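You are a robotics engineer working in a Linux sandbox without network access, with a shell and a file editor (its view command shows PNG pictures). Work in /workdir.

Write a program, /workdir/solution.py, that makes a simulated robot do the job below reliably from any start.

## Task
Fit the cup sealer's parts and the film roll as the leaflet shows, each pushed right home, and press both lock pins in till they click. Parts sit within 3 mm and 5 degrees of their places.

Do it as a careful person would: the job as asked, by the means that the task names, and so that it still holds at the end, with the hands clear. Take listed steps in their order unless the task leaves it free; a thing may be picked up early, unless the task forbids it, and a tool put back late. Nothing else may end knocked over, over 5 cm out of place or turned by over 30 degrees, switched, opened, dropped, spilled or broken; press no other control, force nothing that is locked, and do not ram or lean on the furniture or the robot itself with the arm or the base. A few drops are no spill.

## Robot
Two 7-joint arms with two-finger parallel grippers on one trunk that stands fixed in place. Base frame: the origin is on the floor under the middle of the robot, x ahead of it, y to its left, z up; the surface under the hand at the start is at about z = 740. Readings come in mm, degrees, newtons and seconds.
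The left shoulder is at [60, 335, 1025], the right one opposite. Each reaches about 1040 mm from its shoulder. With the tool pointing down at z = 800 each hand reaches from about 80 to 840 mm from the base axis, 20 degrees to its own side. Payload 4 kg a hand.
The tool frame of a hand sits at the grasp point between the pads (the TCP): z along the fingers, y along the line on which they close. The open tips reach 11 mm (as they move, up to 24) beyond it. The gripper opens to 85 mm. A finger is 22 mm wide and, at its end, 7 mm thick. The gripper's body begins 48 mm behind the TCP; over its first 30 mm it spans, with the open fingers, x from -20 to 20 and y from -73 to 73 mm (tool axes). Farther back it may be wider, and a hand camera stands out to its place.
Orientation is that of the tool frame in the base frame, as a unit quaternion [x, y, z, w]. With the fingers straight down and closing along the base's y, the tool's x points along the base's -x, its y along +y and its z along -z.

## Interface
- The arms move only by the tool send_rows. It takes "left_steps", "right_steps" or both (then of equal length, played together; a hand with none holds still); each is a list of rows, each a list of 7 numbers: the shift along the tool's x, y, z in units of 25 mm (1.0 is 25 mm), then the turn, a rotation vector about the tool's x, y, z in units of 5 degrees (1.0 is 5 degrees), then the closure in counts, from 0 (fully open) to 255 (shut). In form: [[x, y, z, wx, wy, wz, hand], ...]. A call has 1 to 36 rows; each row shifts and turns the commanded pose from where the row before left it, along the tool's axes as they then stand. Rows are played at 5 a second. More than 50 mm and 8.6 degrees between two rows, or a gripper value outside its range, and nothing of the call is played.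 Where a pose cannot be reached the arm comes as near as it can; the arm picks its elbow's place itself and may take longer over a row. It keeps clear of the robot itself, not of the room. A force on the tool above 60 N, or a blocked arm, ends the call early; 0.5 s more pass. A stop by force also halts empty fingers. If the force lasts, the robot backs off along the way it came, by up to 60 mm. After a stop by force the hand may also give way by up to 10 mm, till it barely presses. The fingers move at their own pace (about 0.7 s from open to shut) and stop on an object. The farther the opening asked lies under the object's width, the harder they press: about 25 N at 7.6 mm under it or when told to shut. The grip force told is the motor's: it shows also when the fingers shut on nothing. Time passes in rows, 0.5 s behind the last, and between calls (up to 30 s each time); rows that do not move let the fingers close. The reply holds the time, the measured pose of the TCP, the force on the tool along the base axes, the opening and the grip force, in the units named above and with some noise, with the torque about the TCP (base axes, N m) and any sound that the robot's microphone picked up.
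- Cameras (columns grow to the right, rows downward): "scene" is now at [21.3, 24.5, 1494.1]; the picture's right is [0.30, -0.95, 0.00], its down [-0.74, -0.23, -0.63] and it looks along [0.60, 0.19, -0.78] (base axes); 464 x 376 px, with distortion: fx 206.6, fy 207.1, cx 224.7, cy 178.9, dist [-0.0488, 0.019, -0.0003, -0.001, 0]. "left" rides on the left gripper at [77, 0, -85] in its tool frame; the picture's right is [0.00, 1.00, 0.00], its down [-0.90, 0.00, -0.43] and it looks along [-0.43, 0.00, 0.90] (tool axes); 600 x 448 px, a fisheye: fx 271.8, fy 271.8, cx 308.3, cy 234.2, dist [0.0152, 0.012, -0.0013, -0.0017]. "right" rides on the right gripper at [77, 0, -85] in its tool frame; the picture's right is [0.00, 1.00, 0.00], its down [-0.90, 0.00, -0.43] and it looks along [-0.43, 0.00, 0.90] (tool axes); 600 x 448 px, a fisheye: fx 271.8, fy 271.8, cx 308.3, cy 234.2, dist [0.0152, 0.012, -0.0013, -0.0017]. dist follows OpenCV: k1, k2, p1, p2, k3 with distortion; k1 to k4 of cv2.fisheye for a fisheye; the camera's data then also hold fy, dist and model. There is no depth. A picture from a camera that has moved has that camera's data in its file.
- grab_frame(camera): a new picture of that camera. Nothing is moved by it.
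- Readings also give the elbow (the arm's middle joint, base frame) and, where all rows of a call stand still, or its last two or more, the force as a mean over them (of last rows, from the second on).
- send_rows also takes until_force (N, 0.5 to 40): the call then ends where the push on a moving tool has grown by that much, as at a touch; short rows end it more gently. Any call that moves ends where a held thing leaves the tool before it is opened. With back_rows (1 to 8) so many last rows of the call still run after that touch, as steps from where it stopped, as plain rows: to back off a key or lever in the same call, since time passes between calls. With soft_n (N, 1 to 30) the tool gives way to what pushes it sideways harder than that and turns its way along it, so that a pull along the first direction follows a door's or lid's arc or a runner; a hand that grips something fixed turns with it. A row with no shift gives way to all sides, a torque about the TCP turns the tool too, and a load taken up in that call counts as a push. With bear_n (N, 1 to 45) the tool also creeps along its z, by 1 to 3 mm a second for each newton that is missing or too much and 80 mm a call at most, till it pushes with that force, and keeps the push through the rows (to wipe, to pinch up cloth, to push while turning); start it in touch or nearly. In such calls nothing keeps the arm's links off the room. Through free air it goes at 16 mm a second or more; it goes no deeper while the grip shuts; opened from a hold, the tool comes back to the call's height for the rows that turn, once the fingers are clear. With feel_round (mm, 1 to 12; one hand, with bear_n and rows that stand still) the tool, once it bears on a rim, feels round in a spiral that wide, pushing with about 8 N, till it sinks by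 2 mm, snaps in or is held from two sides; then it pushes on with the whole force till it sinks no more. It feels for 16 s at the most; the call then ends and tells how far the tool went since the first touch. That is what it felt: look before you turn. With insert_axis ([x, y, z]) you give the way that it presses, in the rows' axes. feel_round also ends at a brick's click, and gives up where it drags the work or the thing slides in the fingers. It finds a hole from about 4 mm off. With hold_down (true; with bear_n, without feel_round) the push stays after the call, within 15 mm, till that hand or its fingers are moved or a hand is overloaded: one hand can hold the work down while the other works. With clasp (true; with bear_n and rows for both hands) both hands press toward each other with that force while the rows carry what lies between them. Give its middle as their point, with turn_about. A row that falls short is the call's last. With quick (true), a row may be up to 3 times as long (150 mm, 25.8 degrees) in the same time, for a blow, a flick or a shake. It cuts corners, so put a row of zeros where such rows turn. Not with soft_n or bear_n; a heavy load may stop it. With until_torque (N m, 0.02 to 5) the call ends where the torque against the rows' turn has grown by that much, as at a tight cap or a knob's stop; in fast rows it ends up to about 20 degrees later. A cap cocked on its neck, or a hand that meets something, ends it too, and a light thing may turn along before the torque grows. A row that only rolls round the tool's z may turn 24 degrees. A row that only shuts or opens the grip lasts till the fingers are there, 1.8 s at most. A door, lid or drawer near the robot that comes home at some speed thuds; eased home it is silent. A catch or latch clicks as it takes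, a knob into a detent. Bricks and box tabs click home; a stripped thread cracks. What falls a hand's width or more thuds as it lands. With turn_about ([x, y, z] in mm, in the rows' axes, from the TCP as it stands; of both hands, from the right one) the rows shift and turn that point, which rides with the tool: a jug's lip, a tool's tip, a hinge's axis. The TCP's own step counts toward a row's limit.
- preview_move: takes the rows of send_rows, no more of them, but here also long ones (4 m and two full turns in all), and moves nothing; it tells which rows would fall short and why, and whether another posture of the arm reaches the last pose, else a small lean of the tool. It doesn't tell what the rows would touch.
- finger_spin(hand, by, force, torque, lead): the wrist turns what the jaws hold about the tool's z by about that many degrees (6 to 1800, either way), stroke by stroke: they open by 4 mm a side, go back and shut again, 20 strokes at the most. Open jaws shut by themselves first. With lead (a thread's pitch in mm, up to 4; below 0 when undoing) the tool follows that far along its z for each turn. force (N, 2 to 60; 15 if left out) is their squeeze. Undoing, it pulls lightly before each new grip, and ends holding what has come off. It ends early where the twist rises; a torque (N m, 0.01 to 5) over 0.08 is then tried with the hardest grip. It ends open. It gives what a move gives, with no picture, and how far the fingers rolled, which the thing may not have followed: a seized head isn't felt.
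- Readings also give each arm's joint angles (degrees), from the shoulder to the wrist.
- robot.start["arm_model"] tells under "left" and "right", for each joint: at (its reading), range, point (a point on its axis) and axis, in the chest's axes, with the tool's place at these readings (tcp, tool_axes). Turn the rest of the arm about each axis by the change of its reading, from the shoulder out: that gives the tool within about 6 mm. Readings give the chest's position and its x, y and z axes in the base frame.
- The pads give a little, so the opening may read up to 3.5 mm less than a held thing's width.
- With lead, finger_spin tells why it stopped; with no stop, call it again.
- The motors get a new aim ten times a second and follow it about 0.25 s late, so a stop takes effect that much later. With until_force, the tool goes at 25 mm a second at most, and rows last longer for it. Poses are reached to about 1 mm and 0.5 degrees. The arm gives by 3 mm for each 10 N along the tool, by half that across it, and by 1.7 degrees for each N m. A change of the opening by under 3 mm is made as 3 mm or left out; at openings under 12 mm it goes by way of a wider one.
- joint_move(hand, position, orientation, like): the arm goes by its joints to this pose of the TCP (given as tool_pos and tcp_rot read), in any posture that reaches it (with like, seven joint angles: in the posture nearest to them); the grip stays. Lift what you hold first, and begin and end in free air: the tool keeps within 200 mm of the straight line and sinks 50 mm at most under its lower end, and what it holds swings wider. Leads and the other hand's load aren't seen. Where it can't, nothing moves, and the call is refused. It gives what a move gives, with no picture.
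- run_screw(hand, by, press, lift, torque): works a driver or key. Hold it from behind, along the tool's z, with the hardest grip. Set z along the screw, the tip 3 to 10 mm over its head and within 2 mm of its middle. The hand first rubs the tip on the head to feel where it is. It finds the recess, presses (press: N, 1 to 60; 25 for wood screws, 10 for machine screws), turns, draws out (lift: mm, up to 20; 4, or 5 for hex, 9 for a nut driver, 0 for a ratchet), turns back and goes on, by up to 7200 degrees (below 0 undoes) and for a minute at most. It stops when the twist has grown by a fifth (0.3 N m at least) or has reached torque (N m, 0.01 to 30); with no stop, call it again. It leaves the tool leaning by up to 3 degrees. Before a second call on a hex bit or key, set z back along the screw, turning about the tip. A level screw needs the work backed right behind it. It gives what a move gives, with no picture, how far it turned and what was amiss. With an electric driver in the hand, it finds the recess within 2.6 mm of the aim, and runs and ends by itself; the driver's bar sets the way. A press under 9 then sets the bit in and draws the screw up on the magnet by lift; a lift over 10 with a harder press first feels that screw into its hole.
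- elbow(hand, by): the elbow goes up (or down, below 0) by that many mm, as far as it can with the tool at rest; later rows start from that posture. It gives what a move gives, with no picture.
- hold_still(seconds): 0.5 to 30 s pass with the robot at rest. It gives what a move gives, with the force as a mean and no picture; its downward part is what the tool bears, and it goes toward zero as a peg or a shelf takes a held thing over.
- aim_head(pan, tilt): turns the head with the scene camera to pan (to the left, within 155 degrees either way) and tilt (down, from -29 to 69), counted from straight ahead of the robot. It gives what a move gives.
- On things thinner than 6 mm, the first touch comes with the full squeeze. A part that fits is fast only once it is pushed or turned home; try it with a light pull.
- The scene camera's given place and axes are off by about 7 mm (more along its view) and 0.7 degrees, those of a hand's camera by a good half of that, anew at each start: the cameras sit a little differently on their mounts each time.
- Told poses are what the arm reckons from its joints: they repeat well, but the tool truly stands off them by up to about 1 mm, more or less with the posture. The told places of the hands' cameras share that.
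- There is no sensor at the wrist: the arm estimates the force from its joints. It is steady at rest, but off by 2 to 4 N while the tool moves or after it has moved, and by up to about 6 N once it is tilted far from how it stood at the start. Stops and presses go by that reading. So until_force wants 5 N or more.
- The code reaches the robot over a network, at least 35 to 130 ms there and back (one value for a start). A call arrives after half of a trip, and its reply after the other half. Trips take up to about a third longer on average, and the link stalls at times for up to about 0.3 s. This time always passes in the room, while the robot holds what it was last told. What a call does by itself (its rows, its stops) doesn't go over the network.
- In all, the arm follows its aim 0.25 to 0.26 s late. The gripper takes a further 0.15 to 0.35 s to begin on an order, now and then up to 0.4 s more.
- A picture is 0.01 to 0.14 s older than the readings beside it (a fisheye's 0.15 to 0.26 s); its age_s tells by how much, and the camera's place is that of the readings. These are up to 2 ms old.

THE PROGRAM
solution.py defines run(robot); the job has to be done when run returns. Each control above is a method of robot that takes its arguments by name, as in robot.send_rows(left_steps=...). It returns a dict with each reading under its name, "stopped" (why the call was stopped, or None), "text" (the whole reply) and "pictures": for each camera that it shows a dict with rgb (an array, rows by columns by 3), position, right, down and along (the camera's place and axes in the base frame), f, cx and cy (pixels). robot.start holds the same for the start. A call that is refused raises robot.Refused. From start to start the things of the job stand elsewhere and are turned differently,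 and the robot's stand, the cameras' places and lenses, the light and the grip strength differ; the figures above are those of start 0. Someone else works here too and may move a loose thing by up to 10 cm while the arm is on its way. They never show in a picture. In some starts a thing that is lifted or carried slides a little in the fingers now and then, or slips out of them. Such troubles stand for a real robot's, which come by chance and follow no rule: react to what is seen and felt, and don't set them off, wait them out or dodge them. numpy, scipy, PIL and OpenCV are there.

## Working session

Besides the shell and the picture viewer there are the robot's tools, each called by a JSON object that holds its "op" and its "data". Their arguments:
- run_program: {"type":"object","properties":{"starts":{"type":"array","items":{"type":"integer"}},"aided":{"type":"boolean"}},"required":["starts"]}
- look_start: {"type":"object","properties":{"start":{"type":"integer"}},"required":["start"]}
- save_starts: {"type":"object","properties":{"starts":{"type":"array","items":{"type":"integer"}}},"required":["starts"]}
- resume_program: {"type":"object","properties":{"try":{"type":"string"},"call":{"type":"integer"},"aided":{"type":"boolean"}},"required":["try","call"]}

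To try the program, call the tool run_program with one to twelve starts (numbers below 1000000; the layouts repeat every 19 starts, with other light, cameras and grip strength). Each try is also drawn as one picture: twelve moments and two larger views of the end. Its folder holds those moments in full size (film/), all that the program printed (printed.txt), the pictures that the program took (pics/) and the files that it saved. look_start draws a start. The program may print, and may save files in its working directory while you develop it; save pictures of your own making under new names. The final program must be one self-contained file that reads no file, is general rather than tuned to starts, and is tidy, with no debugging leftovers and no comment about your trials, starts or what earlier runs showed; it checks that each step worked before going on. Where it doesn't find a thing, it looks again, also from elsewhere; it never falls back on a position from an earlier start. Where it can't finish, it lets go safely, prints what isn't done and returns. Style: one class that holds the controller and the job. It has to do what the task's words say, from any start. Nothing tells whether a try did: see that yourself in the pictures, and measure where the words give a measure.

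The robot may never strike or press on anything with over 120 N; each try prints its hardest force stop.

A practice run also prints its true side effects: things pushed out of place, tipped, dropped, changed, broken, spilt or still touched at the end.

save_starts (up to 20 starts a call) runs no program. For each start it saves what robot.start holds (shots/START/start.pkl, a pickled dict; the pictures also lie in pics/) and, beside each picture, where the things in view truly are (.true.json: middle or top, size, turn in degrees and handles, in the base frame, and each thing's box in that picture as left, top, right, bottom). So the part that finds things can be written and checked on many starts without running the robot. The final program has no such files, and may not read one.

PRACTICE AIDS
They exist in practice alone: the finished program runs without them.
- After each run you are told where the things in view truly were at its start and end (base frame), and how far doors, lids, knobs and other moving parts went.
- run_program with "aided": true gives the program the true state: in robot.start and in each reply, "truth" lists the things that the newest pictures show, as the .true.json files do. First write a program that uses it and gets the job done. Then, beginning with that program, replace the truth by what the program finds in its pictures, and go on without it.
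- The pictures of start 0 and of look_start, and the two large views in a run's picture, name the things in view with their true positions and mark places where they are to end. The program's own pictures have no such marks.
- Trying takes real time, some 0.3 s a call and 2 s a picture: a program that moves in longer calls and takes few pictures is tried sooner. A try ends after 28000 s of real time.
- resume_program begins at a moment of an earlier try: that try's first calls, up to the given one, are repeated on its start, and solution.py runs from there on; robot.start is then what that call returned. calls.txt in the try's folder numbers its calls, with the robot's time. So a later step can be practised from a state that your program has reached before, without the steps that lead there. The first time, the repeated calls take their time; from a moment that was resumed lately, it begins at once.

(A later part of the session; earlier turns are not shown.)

```bash
cd /workdir/dev; cat p4_job.py p5_find.py
```

```text
# ---------------------------------------------------------------- the controller and the job

TABLE = ((190, 930), (-620, 640))
ROBOT_BODY = [tube(35, (700, 1600), at=(-70, 0, 0))] + [tube(55, (700, 1090), at=(60, y, 0)) for y in (-335, 335)]
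# Shelves and walls.
KEEP_OUT = [box((620, 1300), (-700, 700), (1500, 1900)), box((950, 1300), (-1200, 1200), (700, 1900)),
            box((-700, 1300), (-1200, -850), (700, 1900)), box((-700, 1300), (850, 1200), (700, 1900))]
HIGH = 1215.0  # hands at this height clear all that stands on the table
LIFT_OFF = 18.0  # how far the opened fingers draw back along a part's z before they are clear of it
SHOVE = 85.0  # how far a part is pushed along the table when no hand can take it where it is
SLIDE_PUSH, PIN_PUSH = 8.0, 26.0  # newtons; a sideways push much over the first shifts the sealer
OVERVIEWS = ((390, 350), (300, 160), (450, 520), (500, 240))
PROBES = [(0, 0, 0)] * 2 + [r * heading(a) for r in (1, 2) for a in range(0, 360, 60 // r)]
Plan = namedtuple("Plan", "cost thing hand grasp spin posture")
Paths = namedtuple("Paths", "poses room cost", defaults=[0])  # of the tool, each with its room and an extra cost


class SealerAssembly:
    """Finds the sealer and its parts, plans the arms' moves among them, and fits one part after the other."""

    def __init__(self, robot):
        self.robot, self.now = robot, robot.start
        chest = pose(self.now["chest position"], np.transpose(self.now["chest axes"]))
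        self.arms = {hand: arm_from(self.now["arm_model"][hand], chest) for hand in HANDS}
        self.closure = dict.fromkeys(HANDS, 0)
        self.parked = {hand: self.joints(hand) for hand in HANDS}
        self.first_views = {camera: self.view_at(camera, taken) for camera, taken in self.now["pictures"].items()}
        self.mounts = {camera: pose() for camera in HANDS + ("scene",)}  # from cameras' told poses to true ones
        self.held = dict.fromkeys(HANDS)  # a thing with its pose in the tool's frame
        self.sealer = None
        self.sealer_state = "known"  # or "doubtful" when it may have been shifted, or "checked" after a new look
        self.sealer_turned = self.clicked = self.regripped = False
        self.unseen = []  # the space in which things may stand that are not found yet
        self.fixtures = []
        self.loose = []
        self.lost_at = {}  # for a kind, where a part of it was last known to be before it went missing
        self.first_places = []  # the parts' kinds and poses as they were found
        self.rejected = []  # sightings of parts that a nearer look did not bear out
        self.bumps = {hand: np.zeros((0, 7)) for hand in HANDS}  # postures in which an arm met something unforeseen
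        self.fitted = {}  # for a step's name, its part with its pose in the sealer's frame
        self.random = np.random.default_rng(0)

    # ---- readings and plain moves

    def joints(self, hand):
        return np.array(self.now[hand + "_joint angles"], float)

    def tool(self, hand):
        return pose(self.now[hand + "_tool_pos"], Rotation.from_quat(self.now[hand + "_tcp_rot"]).as_matrix())

    def opening(self, hand):
        return float(np.clip(self.now[hand + "_opening"], 0, 85.4))

    def force(self, hand):
        return np.array(self.now[hand + "_contact_force"], float)

    def call(self, control, **arguments):
        self.now = getattr(self.robot, control)(**arguments)
        self.clicked |= any(sound in str(self.now.get("heard")) for sound in ("snap", "click"))
        for hand, held in self.held.items():
            if held and self.opening(hand) < max(held.width - 5, 0.45 * held.width):
                self.now = self.robot.hold_still(seconds=1)
                if self.opening(hand) > 0.45 * held.width:  # the fingers have caught it again where it is narrower
                    held.width, held.firm = self.opening(hand), False
                    raise RuntimeError(f"the {held.kind} has sunk in the fingers")
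                self.held[hand], self.lost_at[held.kind] = None, self.tool(hand)[:2, 3]
                raise RuntimeError(f"the {held.kind} slipped out of the {hand} hand")
        return self.now["stopped"]

    def play(self, hand, poses, **options):
        """Leads the tool through the poses, a row for each; tells why it was stopped, if it was."""
        chain_of_poses = [self.tool(hand)] + list(poses)
        rows = [[*(untwist(inverse(A) @ B) / (25, 25, 25, 5, 5, 5)).tolist(), self.closure[hand]]
                for A, B in zip(chain_of_poses, chain_of_poses[1:])]
        for i in range(0, len(rows), 36):
            if self.call("send_rows", **{hand + "_steps": rows[i:i + 36]}, **options):
                return self.now["stopped"]
        return None

    def glide(self, hand, goal, step=18.0, **options):
        return self.play(hand, line(self.tool(hand), goal, step, step / 3), **options)

    def nudge(self, hand, offset, step=10.0, **options):
        return self.glide(hand, pose(offset) @ self.tool(hand), step, **options)

    def settle_at(self, hand, goal):
        """Goes to a pose that should lie in free air, and takes up what the arm falls short of it."""
        stops = 0
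        for _ in range(4):
            miss = untwist(inverse(self.tool(hand)) @ goal)
            if np.linalg.norm(miss[:3]) < 0.3 and np.linalg.norm(miss[3:]) < 0.2:
                return
            stops += bool(self.glide(hand, goal, 6, until_force=9))
            if stops > 1:
                raise RuntimeError(f"the {hand} hand met something on its way")

    def set_grip(self, hand, opening):
        self.closure[hand] = int(np.clip(round(255 * (1 - opening / 85.4)), 0, 255))
        self.play(hand, [self.tool(hand)])

    # ---- what is in the way

    def bodies(self, without=None):
        """All that stands on the table, as solids with their poses."""
        things = [(PARTS[thing.kind], thing.pose) for thing in self.loose if thing is not without]
        return self.fixtures + things + self.machine(without)

    def machine(self, without=None):
        if self.sealer is None:
            return []
        return [(SEALER, self.sealer)] + [(PARTS[part.kind], self.sealer @ part.pose)
                                          for part in self.fitted.values() if part is not without]

    def robot_bodies(self, hand, parked=False):
        """The room, the robot's stand and the other arm with its load; without one, that may count as parked."""
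        other = HANDS[hand == "left"]
        held = self.held[other]
        q = self.parked[other] if parked and not held else self.joints(other)
        points, _, T = (a[0] for a in joint_frames(self.arms[other], q))
        limbs = ((points[1], points[3], 60), (points[3], points[5], 55), (points[5], points[6], 55),
                 (points[6], T[:3, 3] + 10 * T[:3, 2], 95))
        arm = [([tube(r, (-35, np.linalg.norm(b - a) + 20))], aimed(a, b - a, unit((3, 8, 1)))) for a, b, r in limbs]
        load = [(PARTS[held.kind], T @ held.pose)] if held else []
        return arm + load + [(ROBOT_BODY, pose())] + [([solid], pose()) for solid in KEEP_OUT]

    def arm_room(self, hand, q, parked=False):
        """The room that postures leave between the arm's links, the things, the table and the robot itself."""
        points, _, T = joint_frames(self.arms[hand], q)
        links, wrist = link_balls(points), carry_balls(T, WRIST_BALLS)
        room = np.minimum(clearance(links, self.bodies() + self.unseen),
                          (links[..., 2] - links[..., 3]).min(1) - TABLE_Z - 15)
        outer = np.concatenate([links[:, 10:], wrist], 1)
        robot = self.robot_bodies(hand, parked)
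        room = np.minimum(room, clearance(np.concatenate([links[:, 3:10], outer], 1), robot, 50) - 10)
        upper, outer = links[:, :5, None], outer[:, None, 6:]
        own = np.linalg.norm(upper[..., :3] - outer[..., :3], axis=-1) - upper[..., 3] - outer[..., 3]
        bumped = 3 * np.abs(q[:, None] - self.bumps[hand]).max(2).min(1, initial=90) - 20
        return np.min([room, own.min((1, 2)) - 10, bumped], 0)

    @staticmethod
    def tool_room(balls, poses, bodies, floor=TABLE_Z + 10):
        if not len(poses):
            return np.zeros(poses.shape[:-2])
        balls = carry_balls(poses.reshape(-1, 4, 4), balls)
        room = np.minimum(clearance(balls, bodies), (balls[..., 2] - balls[..., 3]).min(1) - floor)
        return room.reshape(poses.shape[:-2])

    def balls(self, hand):
        """A hand and what it holds, in the tool's frame."""
        balls, held = hand_balls(self.opening(hand)), self.held[hand]
        return np.vstack([balls, carry_balls(held.pose[None], balls_of(PARTS[held.kind]))[0]]) if held else balls

    def room(self, hand, q):
        """The room that postures leave round the arm, the hand and what it holds."""
        T = joint_frames(self.arms[hand], q)[2]
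        room = self.tool_room(self.balls(hand), T, self.bodies() + self.unseen + self.robot_bodies(hand), TABLE_Z)
        return np.minimum(room, self.arm_room(hand, q))

    # ---- planning the arms' moves

    def postures_for(self, hand, paths):
        """For paths of the tool (n, m, 4, 4): the best posture to begin each in, and its cost (inf for none)."""
        arm = self.arms[hand]
        best, costs = np.zeros((len(paths), 7)), np.full(len(paths), np.inf)
        if not len(paths):
            return best, costs
        index, first = postures(arm, paths[:, 0])
        q, room, spare = first, np.full(len(first), 40.0), np.full(len(first), 15.0)
        for k in range(paths.shape[1]):
            if not len(q):
                return best, costs
            q, miss = follow(arm, q, paths[index, k])
            room, spare = np.minimum(room, self.arm_room(hand, q, True)), np.minimum(spare, slack(arm, q))
            keep = (miss < 3) & (room > 10) & (spare > 0) & (np.abs(q[:, 3]) > 20) & (np.abs(q - first).max(1) < 70)
            index, first, q, room, spare = (a[keep] for a in (index, first, q, room, spare))
        cost = (np.abs(first - self.joints(hand)) @ (0.08, 0.08, 0.07, 0.05, 0.05, 0.05, 0.06) + 0.8 * (40 - room)
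                + (15 - spare) + 0.04 * (1450 - joint_frames(arm, q)[0][:, 3, 2]))
        for i in np.argsort(-cost):
            best[index[i]], costs[index[i]] = first[i], cost[i]
        return best, costs

    def route(self, hand, goal, margin):
        """Postures by which the arm gets to a posture, straight from one to the next; None if none are found."""
        arm, ends = self.arms[hand], np.array([self.joints(hand), goal])
        end_room = self.room(hand, ends)

        def free(q):
            """Less than the margin will do only near an end that has less."""
            away = np.abs(q[:, None] - ends).max(2)
            need = np.maximum(end_room, np.minimum(end_room, 0) * np.maximum(1 - away / 8, 0)) - 2 + 0.7 * away
            return self.room(hand, q) >= np.minimum(need.min(1), margin)

        def clear(a, b):
            """Which straight legs are free, tried at ever finer spacing."""
            good, length = np.ones(len(a), bool), np.abs(b - a).max(1)
            for parts in 2 ** np.arange(1, 9):
                i = np.flatnonzero(good & (length > parts))
                if len(i):
                    q = a[i, None] + (np.arange(1, parts, 2) / parts)[:, None] * (b - a)[i, None]
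                    good[i] = free(q.reshape(-1, 7)).reshape(len(i), -1).all(1)
            return good

        def apart(a, b):
            return np.linalg.norm((a[:, None] - b) * (1, 1, 0.8, 0.8, 0.6, 0.6, 0.4), axis=2)

        ways, tried = [[[end]] for end in ends], set()
        for _ in range(10):
            tips = [np.array([way[-1] for way in tree]) for tree in ways]
            spent = [np.array([sum(apart(a[None], b[None])[0, 0] + 10 for a, b in zip(way, way[1:])) for way in tree])
                     for tree in ways]
            total = spent[0][:, None] + spent[1] + 1.5 * apart(*tips)
            pairs = [p for p in zip(*np.unravel_index(np.argsort(total, None), total.shape)) if p not in tried][:150]
            tried.update(pairs)
            for few in (np.array(pairs[k:k + 25]) for k in range(0, len(pairs), 25)):
                for i, j in few[clear(tips[0][few[:, 0]], tips[1][few[:, 1]])][:1]:
                    return (ways[0][i] + ways[1][j][::-1])[1:]
            for tree, own, far in zip(ways, tips, tips[::-1]):
                parents = self.random.integers(len(own), size=48)
                q = own[parents]
                offsets = self.random.normal(0, 45, (24, 3)) + (-10, 0, 70)
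                goals = np.array([pose(offset) for offset in offsets]) @ joint_frames(arm, q[:24])[2]
                toward = far[self.random.integers(len(far), size=24)] - q[24:]
                onward = q[24:] + toward * self.random.random((24, 7)) * 0.6 + self.random.normal(0, 10, (24, 7))
                q = np.vstack([follow(arm, q[:24], goals, 3)[0], onward])
                keep = np.flatnonzero((slack(arm, q) > -4) & (np.abs(q[:, 3]) > 15) & (self.room(hand, q) > margin + 5))
                tree += [tree[parents[i]] + [q[i]] for i in keep[clear(own[parents[keep]], q[keep])]]
        return None

    def travel(self, hand, goal):
        """Takes the arm to a posture round all that is in the way; tells whether it got there."""
        for _ in range(3):
            way = self.route(hand, goal, 20) or self.route(hand, goal, 10)
            if way is None:
                return False
            if all(self.swing(hand, q) for q in way):
                return True
        return False

    def swing(self, hand, goal, leg=45.0):
        """Goes straight to a posture in legs of some degrees, and in shorter ones where the robot refuses those."""
        start = self.joints(hand)
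        length = np.abs(goal - start).max()
        for q in np.linspace(start, goal, int(length / leg) + 2)[1:]:
            T = joint_frames(self.arms[hand], q)[2][0]
            try:
                self.call("joint_move", hand=hand, position=T[:3, 3].tolist(), like=q.tolist(),
                          orientation=Rotation.from_matrix(T[:3, :3]).as_quat().tolist())
            except self.robot.Refused:
                if min(leg, length) < 8 or not self.swing(hand, q, min(leg, length) / 2):
                    return False
            ahead = q - self.joints(hand)
            if self.now["stopped"]:
                bump = q - ahead * max(1 - 14 / (np.abs(ahead).max() + 1e-6), 0)
                self.bumps[hand] = np.vstack([self.bumps[hand], bump])
            if self.now["stopped"] or np.abs(ahead).max() > 15:
                return False
        return True

    def reach_any(self, hand, goals, costs=0.0):
        """Takes the tool to the best of the poses that it can get to."""
        goals = np.array(goals)
        bodies = self.bodies() + self.unseen + self.robot_bodies(hand)
        free = self.tool_room(hand_balls(self.opening(hand)), goals, bodies) > 25
        q, cost = self.postures_for(hand, goals[free][:, None])
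        cost = cost + np.broadcast_to(costs, len(goals))[free]
        return any(np.isfinite(cost[i]) and self.travel(hand, q[i]) for i in np.argsort(cost)[:3])

    def park(self, hand):
        """Takes a hand up and out to its side."""
        side = 1 if hand == "left" else -1
        if side * self.tool(hand)[1, 3] < 480 or self.tool(hand)[2, 3] < HIGH - 20:
            goals = [aimed((x, side * y, HIGH), -Z, heading(a))
                     for x, y in ((330, 560), (420, 520)) for a in range(0, 360, 45)]
            if not self.reach_any(hand, goals):
                raise RuntimeError(f"the {hand} hand finds no way out to the side")
        self.parked[hand] = self.joints(hand)

    # ---- looking

    def picture(self, camera):
        self.call("hold_still", seconds=0.5)
        return self.view_at(camera, self.robot.grab_frame(camera=camera)["pictures"][camera])

    def view_at(self, camera, taken):
        balls = []
        for hand in HANDS:
            near = np.vstack([finger_balls(self.opening(hand)), PALM_BALLS]) + (0, 0, 0, 2)
            near = near if hand == camera else np.vstack([near, WRIST_BALLS])
            links = link_balls(joint_frames(self.arms[hand], self.joints(hand))[0])[0]
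            balls += [carry_balls(self.tool(hand)[None], near)[0], links[:16] if hand == camera else links]
        return view_of(camera, taken, np.vstack(balls), self.tool(camera)[:3, 3] if camera in HANDS else None)

    def eye(self, view):
        return view.pose @ self.mounts[view.camera]

    def view_of_point(self, hand, target, offsets, costs, rolls):
        """A picture of a point, with the camera at one of some offsets from it; None if the hand gets to none."""
        to_tool = turn(X, -12) @ inverse(CAMERA_MOUNT)
        goals = [aimed(target + offset, -offset, cross(offset, Z)) @ turn(Z, roll) @ to_tool
                 for offset in offsets for roll in rolls]
        return self.picture(hand) if goals and self.reach_any(hand, goals, np.repeat(costs, len(rolls))) else None

    def view_from(self, hand, target, way, distance, rolls=range(0, 360, 45)):
        """A picture of a point from about that way and distance, or None."""
        across = unit(cross(way, Z))
        offsets = [distance * unit(unit(way) + lean) for lean in (0, 0.25 * Z, 0.25 * across, -0.25 * across, 0.6 * Z)]
        return self.view_of_point(hand, target, offsets, (0, 15, 20, 20, 35), rolls)

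    def overview(self, spot):
        """A picture of the table by each hand, from high above a spot on its side."""
        views = []
        for hand, side in zip(HANDS, (1, -1)):
            goals = [aimed((spot[0] - back, side * spot[1], HIGH), heading(0, rise), -X)
                     for back in (0, 60) for rise in (-80, -90)]
            if self.reach_any(hand, goals, (0, 15, 20, 30)):
                views.append(self.picture(hand))
            self.park(hand)
        return views

    # ---- finding things

    def survey(self):
        """Finds the sealer, the leaflet and the parts, and measures how the hands' cameras sit."""
        views, spots = [self.first_views[hand] for hand in HANDS], list(OVERVIEWS)
        self.unseen = [([box(*TABLE, (TABLE_Z, HIGH - 70))], pose())]
        for hand in HANDS:
            self.nudge(hand, Z * max(HIGH - self.tool(hand)[2, 3], 0), 20)
        while spots and not self.fixtures:
            views += self.overview(spots.pop(0))
            if self.sealer is None:
                self.find_sealer(views)
            if self.sealer is not None:
                leaflets = self.find("leaflet", views, STANDING["leaflet"], 10)
                self.fixtures = [(LEAFLET, found.pose) for found in leaflets[:1]]
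        if self.sealer is None:
            raise RuntimeError("the sealer is not to be seen")
        self.unseen = [([box(*TABLE, (TABLE_Z, TABLE_Z + 155))], pose())]
        self.sealer, self.mounts, _ = self.fit_mounts(views + self.circle_sealer(), self.sealer)
        self.unseen = []
        self.find_parts(views)
        self.look_for_missing(views[-2:], spots)
        self.first_places = [(thing.kind, thing.pose) for thing in self.loose]

    def look_again(self, kind):
        """Seeks missing parts, first from nearby where one of a kind was lost, then all over the table."""
        views = []
        if kind in self.lost_at:
            spot = np.append(np.clip(self.lost_at[kind], *np.transpose(TABLE)), TABLE_Z)
            hand, side = ("left", 1) if spot[1] > 0 else ("right", -1)
            self.park(HANDS[hand == "left"])
            views = [self.view_from(hand, spot, heading(side * azimuth, 70), 360) for azimuth in (-130, 180, 90)]
            views = [view for view in views if view]
            self.find_parts(views, np.clip(spot[:2, None] + (-170, 170), *np.transpose(TABLE)[..., None]))
        self.look_for_missing(views[-2:], OVERVIEWS)

    def look_for_missing(self, views, spots):
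        """As long as parts are missing, seeks them in the pictures together with new ones from spot after spot."""
        new = []
        for spot in spots:
            if self.missing():
                new = new[-2:] + self.overview(spot)
                self.find_parts(views + new)

    def sealer_guesses(self, views):
        poses = scan(views, [self.eye(view) for view in views], SEALER, BADGES["sealer"], STANDING["sealer"],
                     grid((280, 850), (-400, 400), TABLE_Z, 12), 12)
        return distinct(poses, 3, 25, 40)

    def find_sealer(self, views):
        fits = [self.fit_mounts(views, T) for T in self.sealer_guesses(views + [self.first_views["scene"]])]
        if fits and max(fit[2] for fit in fits) > 0.45:
            self.sealer, self.mounts, _ = max(fits, key=lambda fit: fit[2])

    def fit_sealer(self, views, guess, sigma, reaches, load=()):
        sights = [Sight(v, SEALER, lambda x, v=v: (self.eye(v), guess @ twist(x)), self.machine()[1:] + list(load))
                  for v in views]
        return fit_outlines(sights, sigma, reaches)

    def find_sealer_again(self):
        for hand in HANDS:
            self.park(hand)
        views = self.overview(OVERVIEWS[1]) + self.overview(OVERVIEWS[0])
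        fits = [(self.fit_sealer(views, T, (12, 12, 0.01, 0.01, 0.01, 5), (14, 12, 8, 5, 3, 2)), T)
                for T in [self.sealer] + self.sealer_guesses(views)]
        fit, guess = max(fits, key=lambda one: agreement(one[0]))
        if agreement(fit) < 0.4:
            raise RuntimeError("the sealer is not to be seen")
        self.sealer, self.sealer_state = guess @ twist(fit.x), "checked"

    def circle_sealer(self):
        """Near pictures of the sealer by each hand, from several sides and with the camera turned various ways."""
        views, middle = [], carry(self.sealer, (0, -10, 170))
        front = np.clip(np.degrees(np.arctan2(-self.sealer[1, 1], -self.sealer[0, 1])) % 360, 120, 240)
        for hand, side in zip(HANDS, (1, -1)):
            for azimuth, rise, distance, rolls in ((front - 30 * side, 65, 330, range(0, 360, 45)),
                                                   (front, 45, 300, (90, 270)),
                                                   (front - 60 * side, 30, 280, (0, 180))):
                views.append(self.view_from(hand, middle, heading(azimuth, rise), distance, rolls))
            self.park(hand)
        return [view for view in views if view]

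    def fit_mounts(self, views, sealer):
        """The sealer's pose and the cameras' mounts that fit pictures taken with open fingers, and how well."""
        def mount(x, camera):
            return twist(x[6:12] if camera == "left" else x[12:18])

        sights = [Sight(v, SEALER, lambda x, v=v: (v.pose @ mount(x, v.camera), sealer @ twist(x[:6])), ())
                  for v in views]
        sigma = [12, 12, 2, 0.03, 0.03, 5] + 2 * [4, 4, 4, 0.5, 0.5, 0.5]
        fit = fit_outlines(sights, sigma, (14, 12, 8, 5, 3))
        sights += [Sight(v._replace(balls=v.balls[:0]), OPEN_FINGERS,
                         lambda x, v=v: (CAMERA_MOUNT @ mount(x, v.camera), pose()), ()) for v in views]
        fit = fit_outlines(sights, sigma, (8, 5, 3, 2, 2), fit.x)
        mounts = {**self.mounts, **{hand: mount(fit.x, hand) for hand in HANDS}}
        return sealer @ twist(fit.x[:6]), mounts, agreement(fit, slice(len(views)))

    def missing(self):
        """The kinds of the parts whose whereabouts are not known, once for each part."""
        kinds = [step.kind for step in STEPS]
        for thing in self.loose + list(self.fitted.values()) + [held for held in self.held.values() if held]:
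            kinds.remove(thing.kind)
        return kinds

    def find_parts(self, views, area=TABLE):
        """Adds the missing parts that the pictures show to the loose ones; the plainest are sought first."""
        for kind in ("spool", "outer disc", "pan", "inner disc", "pin", "roll", "ring", "roller") if views else ():
            found, step = [], 3 if kind in ("pin", "roller") else 4
            for attitudes in (STANDING[kind], FALLEN[kind]):
                if attitudes and sum(thing.clear > 0.6 for thing in found) < self.missing().count(kind):
                    found += self.find(kind, views, attitudes, step, area)
            for thing in sorted(found, key=lambda thing: -thing.clear):
                if kind in self.missing() and not self.overlaps(thing):
                    self.loose.append(thing)

    def over_base(self, points):
        return (np.abs(carry(inverse(self.sealer), points)[..., :2]) < SEALER[0].half[:2]).all(-1)

    def overlaps(self, thing):
        twin = any(np.linalg.norm((other.pose - thing.pose)[:3, 3]) < 25 for other in self.loose)
        return twin or self.tool_room(balls_of(SHAPES[thing.kind]), thing.pose[None], self.bodies(), 0)[0] < -5

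    def find(self, kind, views, attitudes, step, area=TABLE):
        """The things of a kind that the pictures show in one of the attitudes, the clearest first."""
        places = grid(*area, TABLE_Z + 3, step)
        if kind == "pin" and kind in self.lost_at:
            places[self.over_base(places), 2] += BASE_Z - 3
        places = places[clearance(np.insert(places + 8 * Z, 3, 0, 1)[:, None], self.bodies()) > 0]
        eyes = [self.eye(view) for view in views]
        poses = scan(views, eyes, SHAPES[kind], BADGES.get(kind), attitudes, places, step)[:60]
        poses = [with_handle(views, eyes, T) for T in poses] if kind == "pan" else poses
        found = []
        for T in distinct([T for T in poses if not self.overlaps(SimpleNamespace(kind=kind, pose=T))], 6, 14, 45):
            thing = SimpleNamespace(kind=kind, pose=T)
            thing.pose, fit = self.refine(thing, SHAPES[kind], views, (6, 4, 3, 2))
            errors = [np.linalg.norm((old.pose - thing.pose)[:3, 3]) < 12 for old in self.rejected if old.kind == kind]
            thing.clear = agreement(fit) - 0.12 * sum(errors)
            if kind == "roller" and T[2, 2] < 0.9:  # an edge of a tray or of the table looks alike, but goes on
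                beyond = [SimpleNamespace(kind=kind, pose=thing.pose @ shift(z=z)) for z in (-135, 135)]
                thing.clear += 0.26 - max(agreement(self.refine(one, SHAPES[kind], views, (2,))[1]) for one in beyond)
            if thing.clear > (0.3 if kind == "pin" else 0.4 if kind in BADGES else 0.5):
                found.append(thing)
        found.sort(key=lambda thing: -thing.clear)
        return [a for i, a in enumerate(found)
                if all(np.linalg.norm(a.pose[:3, 3] - b.pose[:3, 3]) > 12 for b in found[:i])]

    def refine(self, thing, solids, views, reaches, drop=0.0, height_sigma=2.5, tilt_sigma=0.4):
        """Fits a thing that rests on the table, lowered by drop, to the pictures; gives its pose and the fit."""
        def place(x):
            return pose(thing.pose[:3, 3] - drop * Z) @ twist(x) @ pose(axes=thing.pose[:3, :3])

        others = self.bodies(thing)
        sights = [Sight(v, solids, lambda x, v=v: (self.eye(v), place(x)), others) for v in views]
        turns = thing.kind == "pan" or thing.pose[2, 2] < 0.95
        fit = fit_outlines(sights, (8, 8, height_sigma, tilt_sigma, tilt_sigma, 6 if turns else 0.01), reaches)
        T = place(fit.x)
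        if thing.kind == "inner disc" and not turns:
            T = T @ turn(Z, rib_turn(views, [self.eye(view) for view in views], T))
        return T, fit
```

```bash
cd /workdir/dev; sed -n 1,330p p6_fit.py
```

```text
    # ---- keeping track of things

    def track(self, thing, views, before):
        """Measures a loose thing anew and gives how clearly the last picture shows it.

        If that is much less clearly than before, the thing counts as missing."""
        upright, reaches = thing.pose[2, 2] > 0.9, (14, 8, 5, 3, 2)
        if thing.kind == "pin" and not upright and not before:
            self.find_shank(thing, views)
        floor = lowest(thing.kind, thing.pose) - BASE_Z * self.over_base(carry(thing.pose, PARTS[thing.kind][-1].middle))
        solids = PARTS[thing.kind][2 * (upright and thing.kind == "pin"):]  # its shank then mirrors the table
        tries = [(self.refine(thing, solids, views, reaches, drop, 0.5, 0.2), 0.015 * abs(drop) / len(views))
                 for drop in (floor - TABLE_Z, floor - TABLE_Z - TRAY_FLOOR)]
        if not (upright and thing.kind in ("roller", "pin")):
            tries.append((self.refine(thing, solids, views, reaches, 0, 2, 2), 0.15))
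        T, fit = max(tries, key=lambda one: agreement(one[0][1]) - one[1])[0]
        if agreement(fit, -1) < max(0.28, 0.5 * before) and fit.points[-1] > 12:
            self.reject(thing)
            raise RuntimeError(f"the {thing.kind} is no longer where it was seen")
        thing.pose = T
        return agreement(fit, -1)

    def find_shank(self, pin, views):
        """Finds out which way a fallen pin lies; from afar only its knob shows, which looks alike from all sides."""
        knob, tries = carry(pin.pose, KNOB), []
        for bonus, T in [(0.03, pin.pose)] + [(0, T) for T in FALLEN["pin"]]:
            pin.pose = pose(knob - carry(T, KNOB)) @ T
            T, fit = self.refine(pin, PARTS["pin"], views, (8, 4, 2), 0, 3, 0.2)
            tries.append((agreement(fit) + bonus, T))
        pin.pose = max(tries, key=lambda one: one[0])[1]

    def side_views(self, hand, thing):
        """Pictures of a fallen part from its sides: only so does its height show."""
        middle, across = carry(thing.pose, PARTS[thing.kind][-1].middle), unit(cross(thing.pose[:3, 2] + 0.01 * X, Z))
        sides = (0, 90, 180, 270) if thing.kind == "pin" else (180, 0)
        views = [self.view_from(hand, middle, carry(turn(Z, side), across) + 1.4 * Z, 230) for side in sides]
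        return [view for view in views if view]

    def forget(self, thing):
        self.loose = [other for other in self.loose if other is not thing]

    def reject(self, thing):
        self.forget(thing)
        self.rejected.append(thing)
        self.lost_at.setdefault(thing.kind, thing.pose[:2, 3])

    def doubt_sealer(self):
        self.sealer_state = "doubtful"
        raise RuntimeError("the sealer may have been shifted")

    def track_sealer(self, views, load=()):
        """Measures the sealer anew, for pushes may shift it; gives its pose as these pictures' arm reckons it."""
        fit = self.fit_sealer(views, self.sealer, (0.6, 0.6, 0.4, 0.05, 0.05, 0.12), (6, 4, 3, 2), load)
        least = 0.25 * (fit.points.max() > 100) if self.sealer_state == "checked" else 0.5
        if max(agreement(fit, i) for i in range(len(views))) < least:
            self.doubt_sealer()
        seen = self.sealer @ twist(fit.x)
        self.sealer = self.sealer @ twist(fit.x * (1, 1, 0, 0, 0, 1))
        return seen

    def load(self, hand, side_views=()):
        held, into_tool = self.held[hand], inverse(self.tool(hand))
        eyes = [CAMERA_MOUNT @ self.mounts[hand]] + [into_tool @ self.eye(view) for view in side_views]
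        others = [(solids, into_tool @ T) for solids, T in self.bodies()]
        return Load(eyes, PARTS[held.kind], held.pose, held.grasp.hold, others)

    def look_across(self, hand):
        """A picture of a held part by the other hand, as nearly along the way from pad to pad as can be; or None."""
        held, other, T = self.held[hand], HANDS[hand == "left"], self.tool(hand)
        marks = carry(T @ held.pose, balls_of(PARTS[held.kind])[:, :3])
        middle, own = marks.mean(0), carry_balls(T[None], self.balls(hand)[:len(hand_balls(0))])[0]
        own = np.vstack([own, link_balls(joint_frames(self.arms[hand], self.joints(hand))[0])[0]])
        offsets, costs = [], []
        for way in (heading(a, rise) for a in range(0, 360, 20) for rise in (0, 20, 40, 60)):
            for distance in (260, 340, 430) if abs(way @ T[:3, 1]) > 0.55 else ():
                eye = middle + distance * way
                hidden = behind_balls(own, eye, marks)
                for solids, place in self.bodies():
                    hidden |= blocked(solids, carry(inverse(place), eye), carry(inverse(place), marks))
                if hidden.mean() < 0.6:
                    offsets.append(distance * way)
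                    costs.append(100 * (1 - abs(way @ T[:3, 1]) + hidden.mean()) + distance / 4)
        view = self.view_of_point(other, middle, offsets, costs, range(0, 360, 90))
        self.park(other)
        return view

    def track_held(self, hand, view):
        """Measures anew how the held part sits in the fingers, and gives its slide since the last look.

        Where the hand's own camera leaves a doubt, the other hand looks at it too."""
        held = self.held[hand]
        if held.kind == "pin" and not held.doubted:  # too small and shiny to be seen well, it goes in by touch
            return np.zeros(7)
        least = {"pan": 7, "pin": 2}.get(held.kind, 3)
        slide, clear = seek_slide([view], self.load(hand), least)
        if held.doubted or clear < 0.3 or (slide.any() and (clear < 0.6 or held.kind == "roller")):
            side, held.doubted = self.look_across(hand), False
            if side:
                slide, clear = seek_slide([view, side], self.load(hand, [side]), least)
        if clear < (0.35 if slide.any() else 0.2):
            if self.regripped or held.kind == "pin":
                return np.zeros(7)
            held.firm = False
            raise RuntimeError(f"the {held.kind} is not to be made out between the fingers")
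        held.pose = slid(self.load(hand), slide).pose
        return slide

    # ---- planning a step

    def pick_paths(self, thing, grasp):
        """The tool's ways down to a thing for each of its turns, and the room that the hand has on them."""
        ends = np.array([thing.pose @ turn(Z, spin) @ grasp.pose for spin in spins_of(thing.kind, thing.pose)])
        paths = np.array([shift(z=z) @ ends for z in (100, 70, 40, 20, 0)]).swapaxes(0, 1)
        floor = lowest(thing.kind, thing.pose)
        room = np.minimum(self.tool_room(finger_balls(grasp.opening), paths, self.bodies(thing), floor - 12),
                          self.tool_room(BODY_BALLS, paths, self.bodies())).min(1)
        return Paths(paths, np.where(self.tool_room(finger_balls(grasp.width), ends, [], floor) > 0, room, -1))

    def fit_paths(self, step, way, short, grip, opening, part=None):
        """The tool's ways to a part's place and off it again for each of its turns, and the room on them."""
        end = way[-1] + step.out * (short - step.out @ way[-1])
        corners = [pose(offset) for offset in (*way, end, end + LIFT_OFF * step.home[:3, 2])]
        shifts = corners[:1] + [T for A, B in zip(corners, corners[1:]) for T in line(A, B, 30)]
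        places = self.sealer @ np.array(shifts) @ step.home
        paths = np.array([places @ turn(Z, spin) @ grip for spin in FIT_SPINS[step.kind]])
        bodies = self.bodies(part)
        beside = bodies[:-len(self.machine(part))]
        room = np.full(len(paths), self.tool_room(balls_of(PARTS[step.kind]), places, beside, 0).min())
        for k in range(len(places) - 1, -1, -1):
            left = room > 2
            room[left] = np.min([room[left], self.tool_room(BODY_BALLS, paths[left, k], bodies),
                                 self.tool_room(finger_balls(opening), paths[left, k], bodies) + 3], 0)
        if step.kind != "roll":
            return Paths(paths, room)
        lever = cross(carry(places[0], PARTS["roll"][0].middle) - paths[:, 0, :3, 3], paths[:, 0, :3, 1])[:, 2]
        return Paths(paths, room, 0.05 * np.maximum(np.abs(lever) - 25, 0) ** 2)  # its weight twists it in the pads

    def best_of(self, hand, groups, least=5):
        """For groups of paths: each group's best path as its cost, its index and its posture."""
        paths, room, extra = (np.concatenate(a) for a in zip(*((g.poses, g.room, g.cost + 0 * g.room) for g in groups)))
        free = room > least
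        q, cost = np.zeros((len(paths), 7)), np.full(len(paths), np.inf)
        q[free], cost[free] = self.postures_for(hand, paths[free])
        cost = (cost + extra + 3 * np.maximum(16 - room, 0)).reshape(len(groups), -1)
        return [(c.min(), c.argmin(), qs[c.argmin()]) for c, qs in zip(cost, q.reshape(len(groups), -1, 7))]

    def picks(self, thing):
        """The best way to pick a thing for each hand and each of its grasps, by their indices, that allow of one."""
        grasps, spins = GRASPS[thing.kind], spins_of(thing.kind, thing.pose)
        paths = [self.pick_paths(thing, grasp) for grasp in grasps]
        return {(hand, i): Plan(grasps[i].cost + cost, thing, hand, grasps[i], spins[k], q)
                for hand in HANDS for i, (cost, k, q) in enumerate(self.best_of(hand, paths)) if np.isfinite(cost)}

    def plans(self, step):
        """The ways in which a hand can pick one of the loose parts for a step and then fit it, best first."""
        things, grasps = [thing for thing in self.loose if thing.kind == step.kind], GRASPS[step.kind]
        picks, found = [(i, plan) for thing in things for (_, i), plan in self.picks(thing).items()], []
        gone = things[0] if len(things) == 1 else None
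        for way, short, extra in approaches(step):
            paths = {i: self.fit_paths(step, way, short, grasps[i].pose, slack_grip(grasps[i]), gone)
                     for i in dict(picks)}
            for hand in HANDS:
                tried = sorted({i for i, plan in picks if plan.hand == hand})
                bests = self.best_of(hand, [paths[i] for i in tried]) if tried else ()
                costs = {i: best[0] + extra for i, best in zip(tried, bests)}
                found += [plan._replace(cost=plan.cost + costs[i]) for i, plan in picks
                          if plan.hand == hand and np.isfinite(costs[i])]
            if found and min(plan.cost for plan in found) < 90:
                break
        return sorted(found, key=lambda plan: plan.cost)

    # ---- handling a part

    def pick(self, plan):
        """Goes down to a loose part, watching it on the way, grips it and lifts it."""
        thing, hand, grasp = plan.thing, plan.hand, plan.grasp
        self.park(HANDS[hand == "left"])
        self.set_grip(hand, grasp.opening)
        views = self.side_views(hand, thing) if thing.pose[2, 2] < 0.9 else []
        if not self.travel(hand, plan.posture):
            raise RuntimeError(f"the {hand} hand finds no way to the {thing.kind}")
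        above, clear = self.tool(hand), 0
        try:
            for height in (45, 14, 0):
                views.append(self.picture(hand))
                clear = self.track(thing, views, clear)
                goal = thing.pose @ turn(Z, plan.spin) @ grasp.pose
                change = untwist(inverse(above) @ shift(z=100) @ goal)
                if np.linalg.norm(change[:3]) > 14 or np.linalg.norm(change[3:]) > 8:
                    raise RuntimeError(f"the {thing.kind} stands otherwise than planned for")
                self.settle_at(hand, shift(z=height) @ goal)
            self.set_grip(hand, 0)
            if not max(grasp.width - 4, 0.5 * grasp.width) < self.opening(hand) < grasp.width + 4:
                self.reject(thing)
                self.set_grip(hand, grasp.opening)
                raise RuntimeError(f"the fingers did not close on the {thing.kind} as they should")
            self.forget(thing)
            self.held[hand] = SimpleNamespace(
                kind=thing.kind, width=self.opening(hand), grasp=grasp, pose=inverse(grasp.pose),
                origin=thing.pose @ turn(Z, plan.spin), posture=plan.posture, firm=True, doubted=False)
            self.lost_at = {kind: spot for kind, spot in self.lost_at.items() if kind in self.missing()}
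            settling = fit_load([self.picture(hand)], self.load(hand), (0.7, 0.7, 0.2, 0.1), (4, 3, 2))
            self.held[hand].pose = slid(self.load(hand), settling * (thing.kind != "pin")).pose
        finally:
            self.nudge(hand, 40 * Z, 8)
            self.nudge(hand, Z * max(above[2, 3] - self.tool(hand)[2, 3], 0), 15)
        if self.track_held(hand, self.picture(hand))[1] > (3.5 if thing.kind in ("outer disc", "ring") else 6):
            self.held[hand].firm = False
            raise RuntimeError(f"the {thing.kind} has sunk in the fingers")

    def let_go(self, hand, away, sag=0.0):
        """Opens the fingers, follows the part down as far as it may sag, and draws them back."""
        held, self.held[hand] = self.held[hand], None
        self.set_grip(hand, slack_grip(held.grasp))
        if sag:
            self.nudge(hand, -sag * Z, 2)
        self.nudge(hand, LIFT_OFF * away, 5)

    def put_back(self, hand):
        """Sets the held part down where it was taken from."""
        held, self.regripped = self.held[hand], True
        grasp = held.grasp._replace(pose=inverse(held.pose), opening=slack_grip(held.grasp))
        paths = self.pick_paths(SimpleNamespace(kind=held.kind, pose=held.origin), grasp)
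        cost, i, posture = self.best_of(hand, [paths], 2)[0]
        spin, posture = (spins_of(held.kind, held.origin)[i], posture) if np.isfinite(cost) else (0, held.posture)
        if not self.travel(hand, posture):
            raise RuntimeError(f"the {hand} hand finds no way to put the {held.kind} back")
        above = self.tool(hand)
        self.track_held(hand, self.picture(hand))
        goal = held.origin @ turn(Z, spin) @ inverse(held.pose)
        self.glide(hand, shift(z=85) @ goal, 6, until_force=9)
        rim = {"roller": PEG, "pin": SOCKET}.get(held.kind, 0) * (held.origin[2, 2] > 0.9)
        if not self.press(hand, goal, Z, PEG + 7, 4, 8) and rim:
            self.settle_at(hand, shift(z=PEG + 7) @ goal)
            self.enter(hand, goal, Z, rim)
        for pace in (2, 1):
            self.press(hand, goal, Z, -8, pace, 6)
        self.loose.append(SimpleNamespace(kind=held.kind, pose=held.origin @ turn(Z, spin)))
        self.let_go(hand, Z)
        self.glide(hand, above, 12)

    def rearrange(self, step, thing):
        """Moves a loose part so that it can be picked for its step: turned round, or to where its like stood."""
        was, picks = thing.pose, self.picks(thing)
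        places = [was] + [T for kind, T in self.first_places if kind == thing.kind]
        for T in [T for place in places for T in (place, turned_round(thing.kind, place))][1:]:
            thing.pose = T
            free = self.tool_room(balls_of(PARTS[thing.kind]), T[None], self.bodies(thing), 0)[0] > 3
            pairs = [(picks[key], put) for key, put in self.picks(thing).items() if key in picks] if free else []
            useful, thing.pose = pairs and self.plans(step), was
            if useful:
                pick, put = min(pairs, key=lambda pair: pair[0].cost + pair[1].cost)
                self.pick(pick)
                self.held[pick.hand].origin, self.held[pick.hand].posture = T @ turn(Z, put.spin), put.posture
                return self.put_back(pick.hand)

    def shoves(self, thing):
        """Paths on which the shut fingers push a part along the table to where there is more room round it."""
        balls, bodies, fingers = balls_of(PARTS[thing.kind]), self.bodies(thing), finger_balls(0)
        spots = carry_balls(thing.pose[None], balls)[0]
        middle = carry(thing.pose, KNOB) if thing.kind == "pin" else spots[:, :3].mean(0)
        middle[2] = lowest(thing.kind, thing.pose) + (25 if thing.pose[2, 2] < -0.9 else 7)
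        leans = np.array([aimed((0, 0, 0), heading(a, rise), heading(a)) @ turn(Z, roll) @ shift(z=-finger_tip(0))
                          for a in range(0, 360, 45) for rise in (-80, -60, -45) for roll in range(0, 360, 90)])
        tips = carry_balls(leans, fingers)
        leans[:, 2, 3] -= (tips[..., 2] - tips[..., 3]).min(1)
        found = []
        for way in (heading(a) for a in range(0, 360, 30)):
            end, offsets = middle + SHOVE * way, spots[:, :3] - middle
            moved = np.array([pose(way * share * SHOVE + 3 * Z) @ thing.pose for share in (0.3, 0.6, 1)])
            if self.tool_room(balls, moved, bodies, 0).min() < 0 or (np.abs(end[:2] - np.mean(TABLE, 1)) > (300, 540)).any():
                continue
            cost = 120 - clearance(chain(end + 30 * Z, end + 200 * Z, 20)[None], bodies, 120)[0] + 30 * self.random.random()
            rear = (spots[:, 3] - offsets @ way)[np.abs(offsets @ cross(way, Z)) < 12 + spots[:, 3]].max()
            for start in (middle - way * (rear + gap) for gap in (12, 24)):
                corners = [start + 45 * Z, start + 20 * Z, *np.linspace(start, end, 4), end + 45 * Z]
                paths = np.array([pose(corner) @ leans for corner in corners]).swapaxes(0, 1)
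                paths = paths[self.tool_room(fingers, paths[:, :3], [(PARTS[thing.kind], thing.pose)], 0).min(1) > 2]
                room = self.tool_room(hand_balls(0), paths, bodies, 0).min(1)
                found += [(cost + 2 * max(16 - r, 0), r, path) for r, path in zip(room, paths) if r > 5]
        found = sorted(found, key=lambda one: one[0])[:120]
        return found and Paths(*(np.array([one[i] for one in found]) for i in (2, 1, 0)))

    def dislodge(self, step, thing):
        """Looks closely at a part that no hand can take and, if that holds, shoves it into the open or topples it."""
        hand = HANDS[bool(thing.pose[1, 3] < self.sealer[1, 3])]
        self.park(HANDS[hand == "left"])
        views = self.side_views(hand, thing)
        if views:
            self.track(thing, views, 0)
        if self.plans(step):
            return
        paths = self.shoves(thing)
        chosen = paths and self.bring_hand([paths], HOOKS[:1])
        if not chosen:
            return self.reject(thing)
        hand, path = chosen[0], paths.poses[chosen[2]]
        self.forget(thing)
        self.lost_at[thing.kind] = path[-2, :2, 3]
        try:
            self.settle_at(hand, path[2])
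            if self.glide(hand, path[-2], 4, until_force=9):
                self.glide(hand, path[-2], 2, until_force=7)
        finally:
            self.nudge(hand, 45 * Z, 8)

    def place(self, hand, step):
        """Brings the held part before its place, lines it up by sight, slides it on and lets go.

        Tells whether it was felt to come home; None if it slid in the fingers and was drawn back."""
        held, options = self.held[hand], []
        for way, short, extra in approaches(step):
            paths = self.fit_paths(step, way, short, inverse(held.pose), slack_grip(held.grasp))
            cost, i, q = self.best_of(hand, [paths], 2)[0]
            options.append((cost + extra, way, short, FIT_SPINS[step.kind][i], q))
        for cost, way, short, spin, posture in sorted(options, key=lambda option: option[0]):
            if np.isfinite(cost) and self.travel(hand, posture):
                break
        else:
            raise RuntimeError(f"the {hand} hand finds no way to the place of the {step.name}")
        sealer, views, trail, entered = self.sealer, [], [self.tool(hand)], False
        free = way[:-1] if step.kind == "pan" else way

        def goal(offset):
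            return sealer @ pose(offset) @ step.home @ turn(Z, spin) @ inverse(held.pose)

        try:
            for offset in (*free[1:], free[-1]):
                views.append(self.picture(hand))
```

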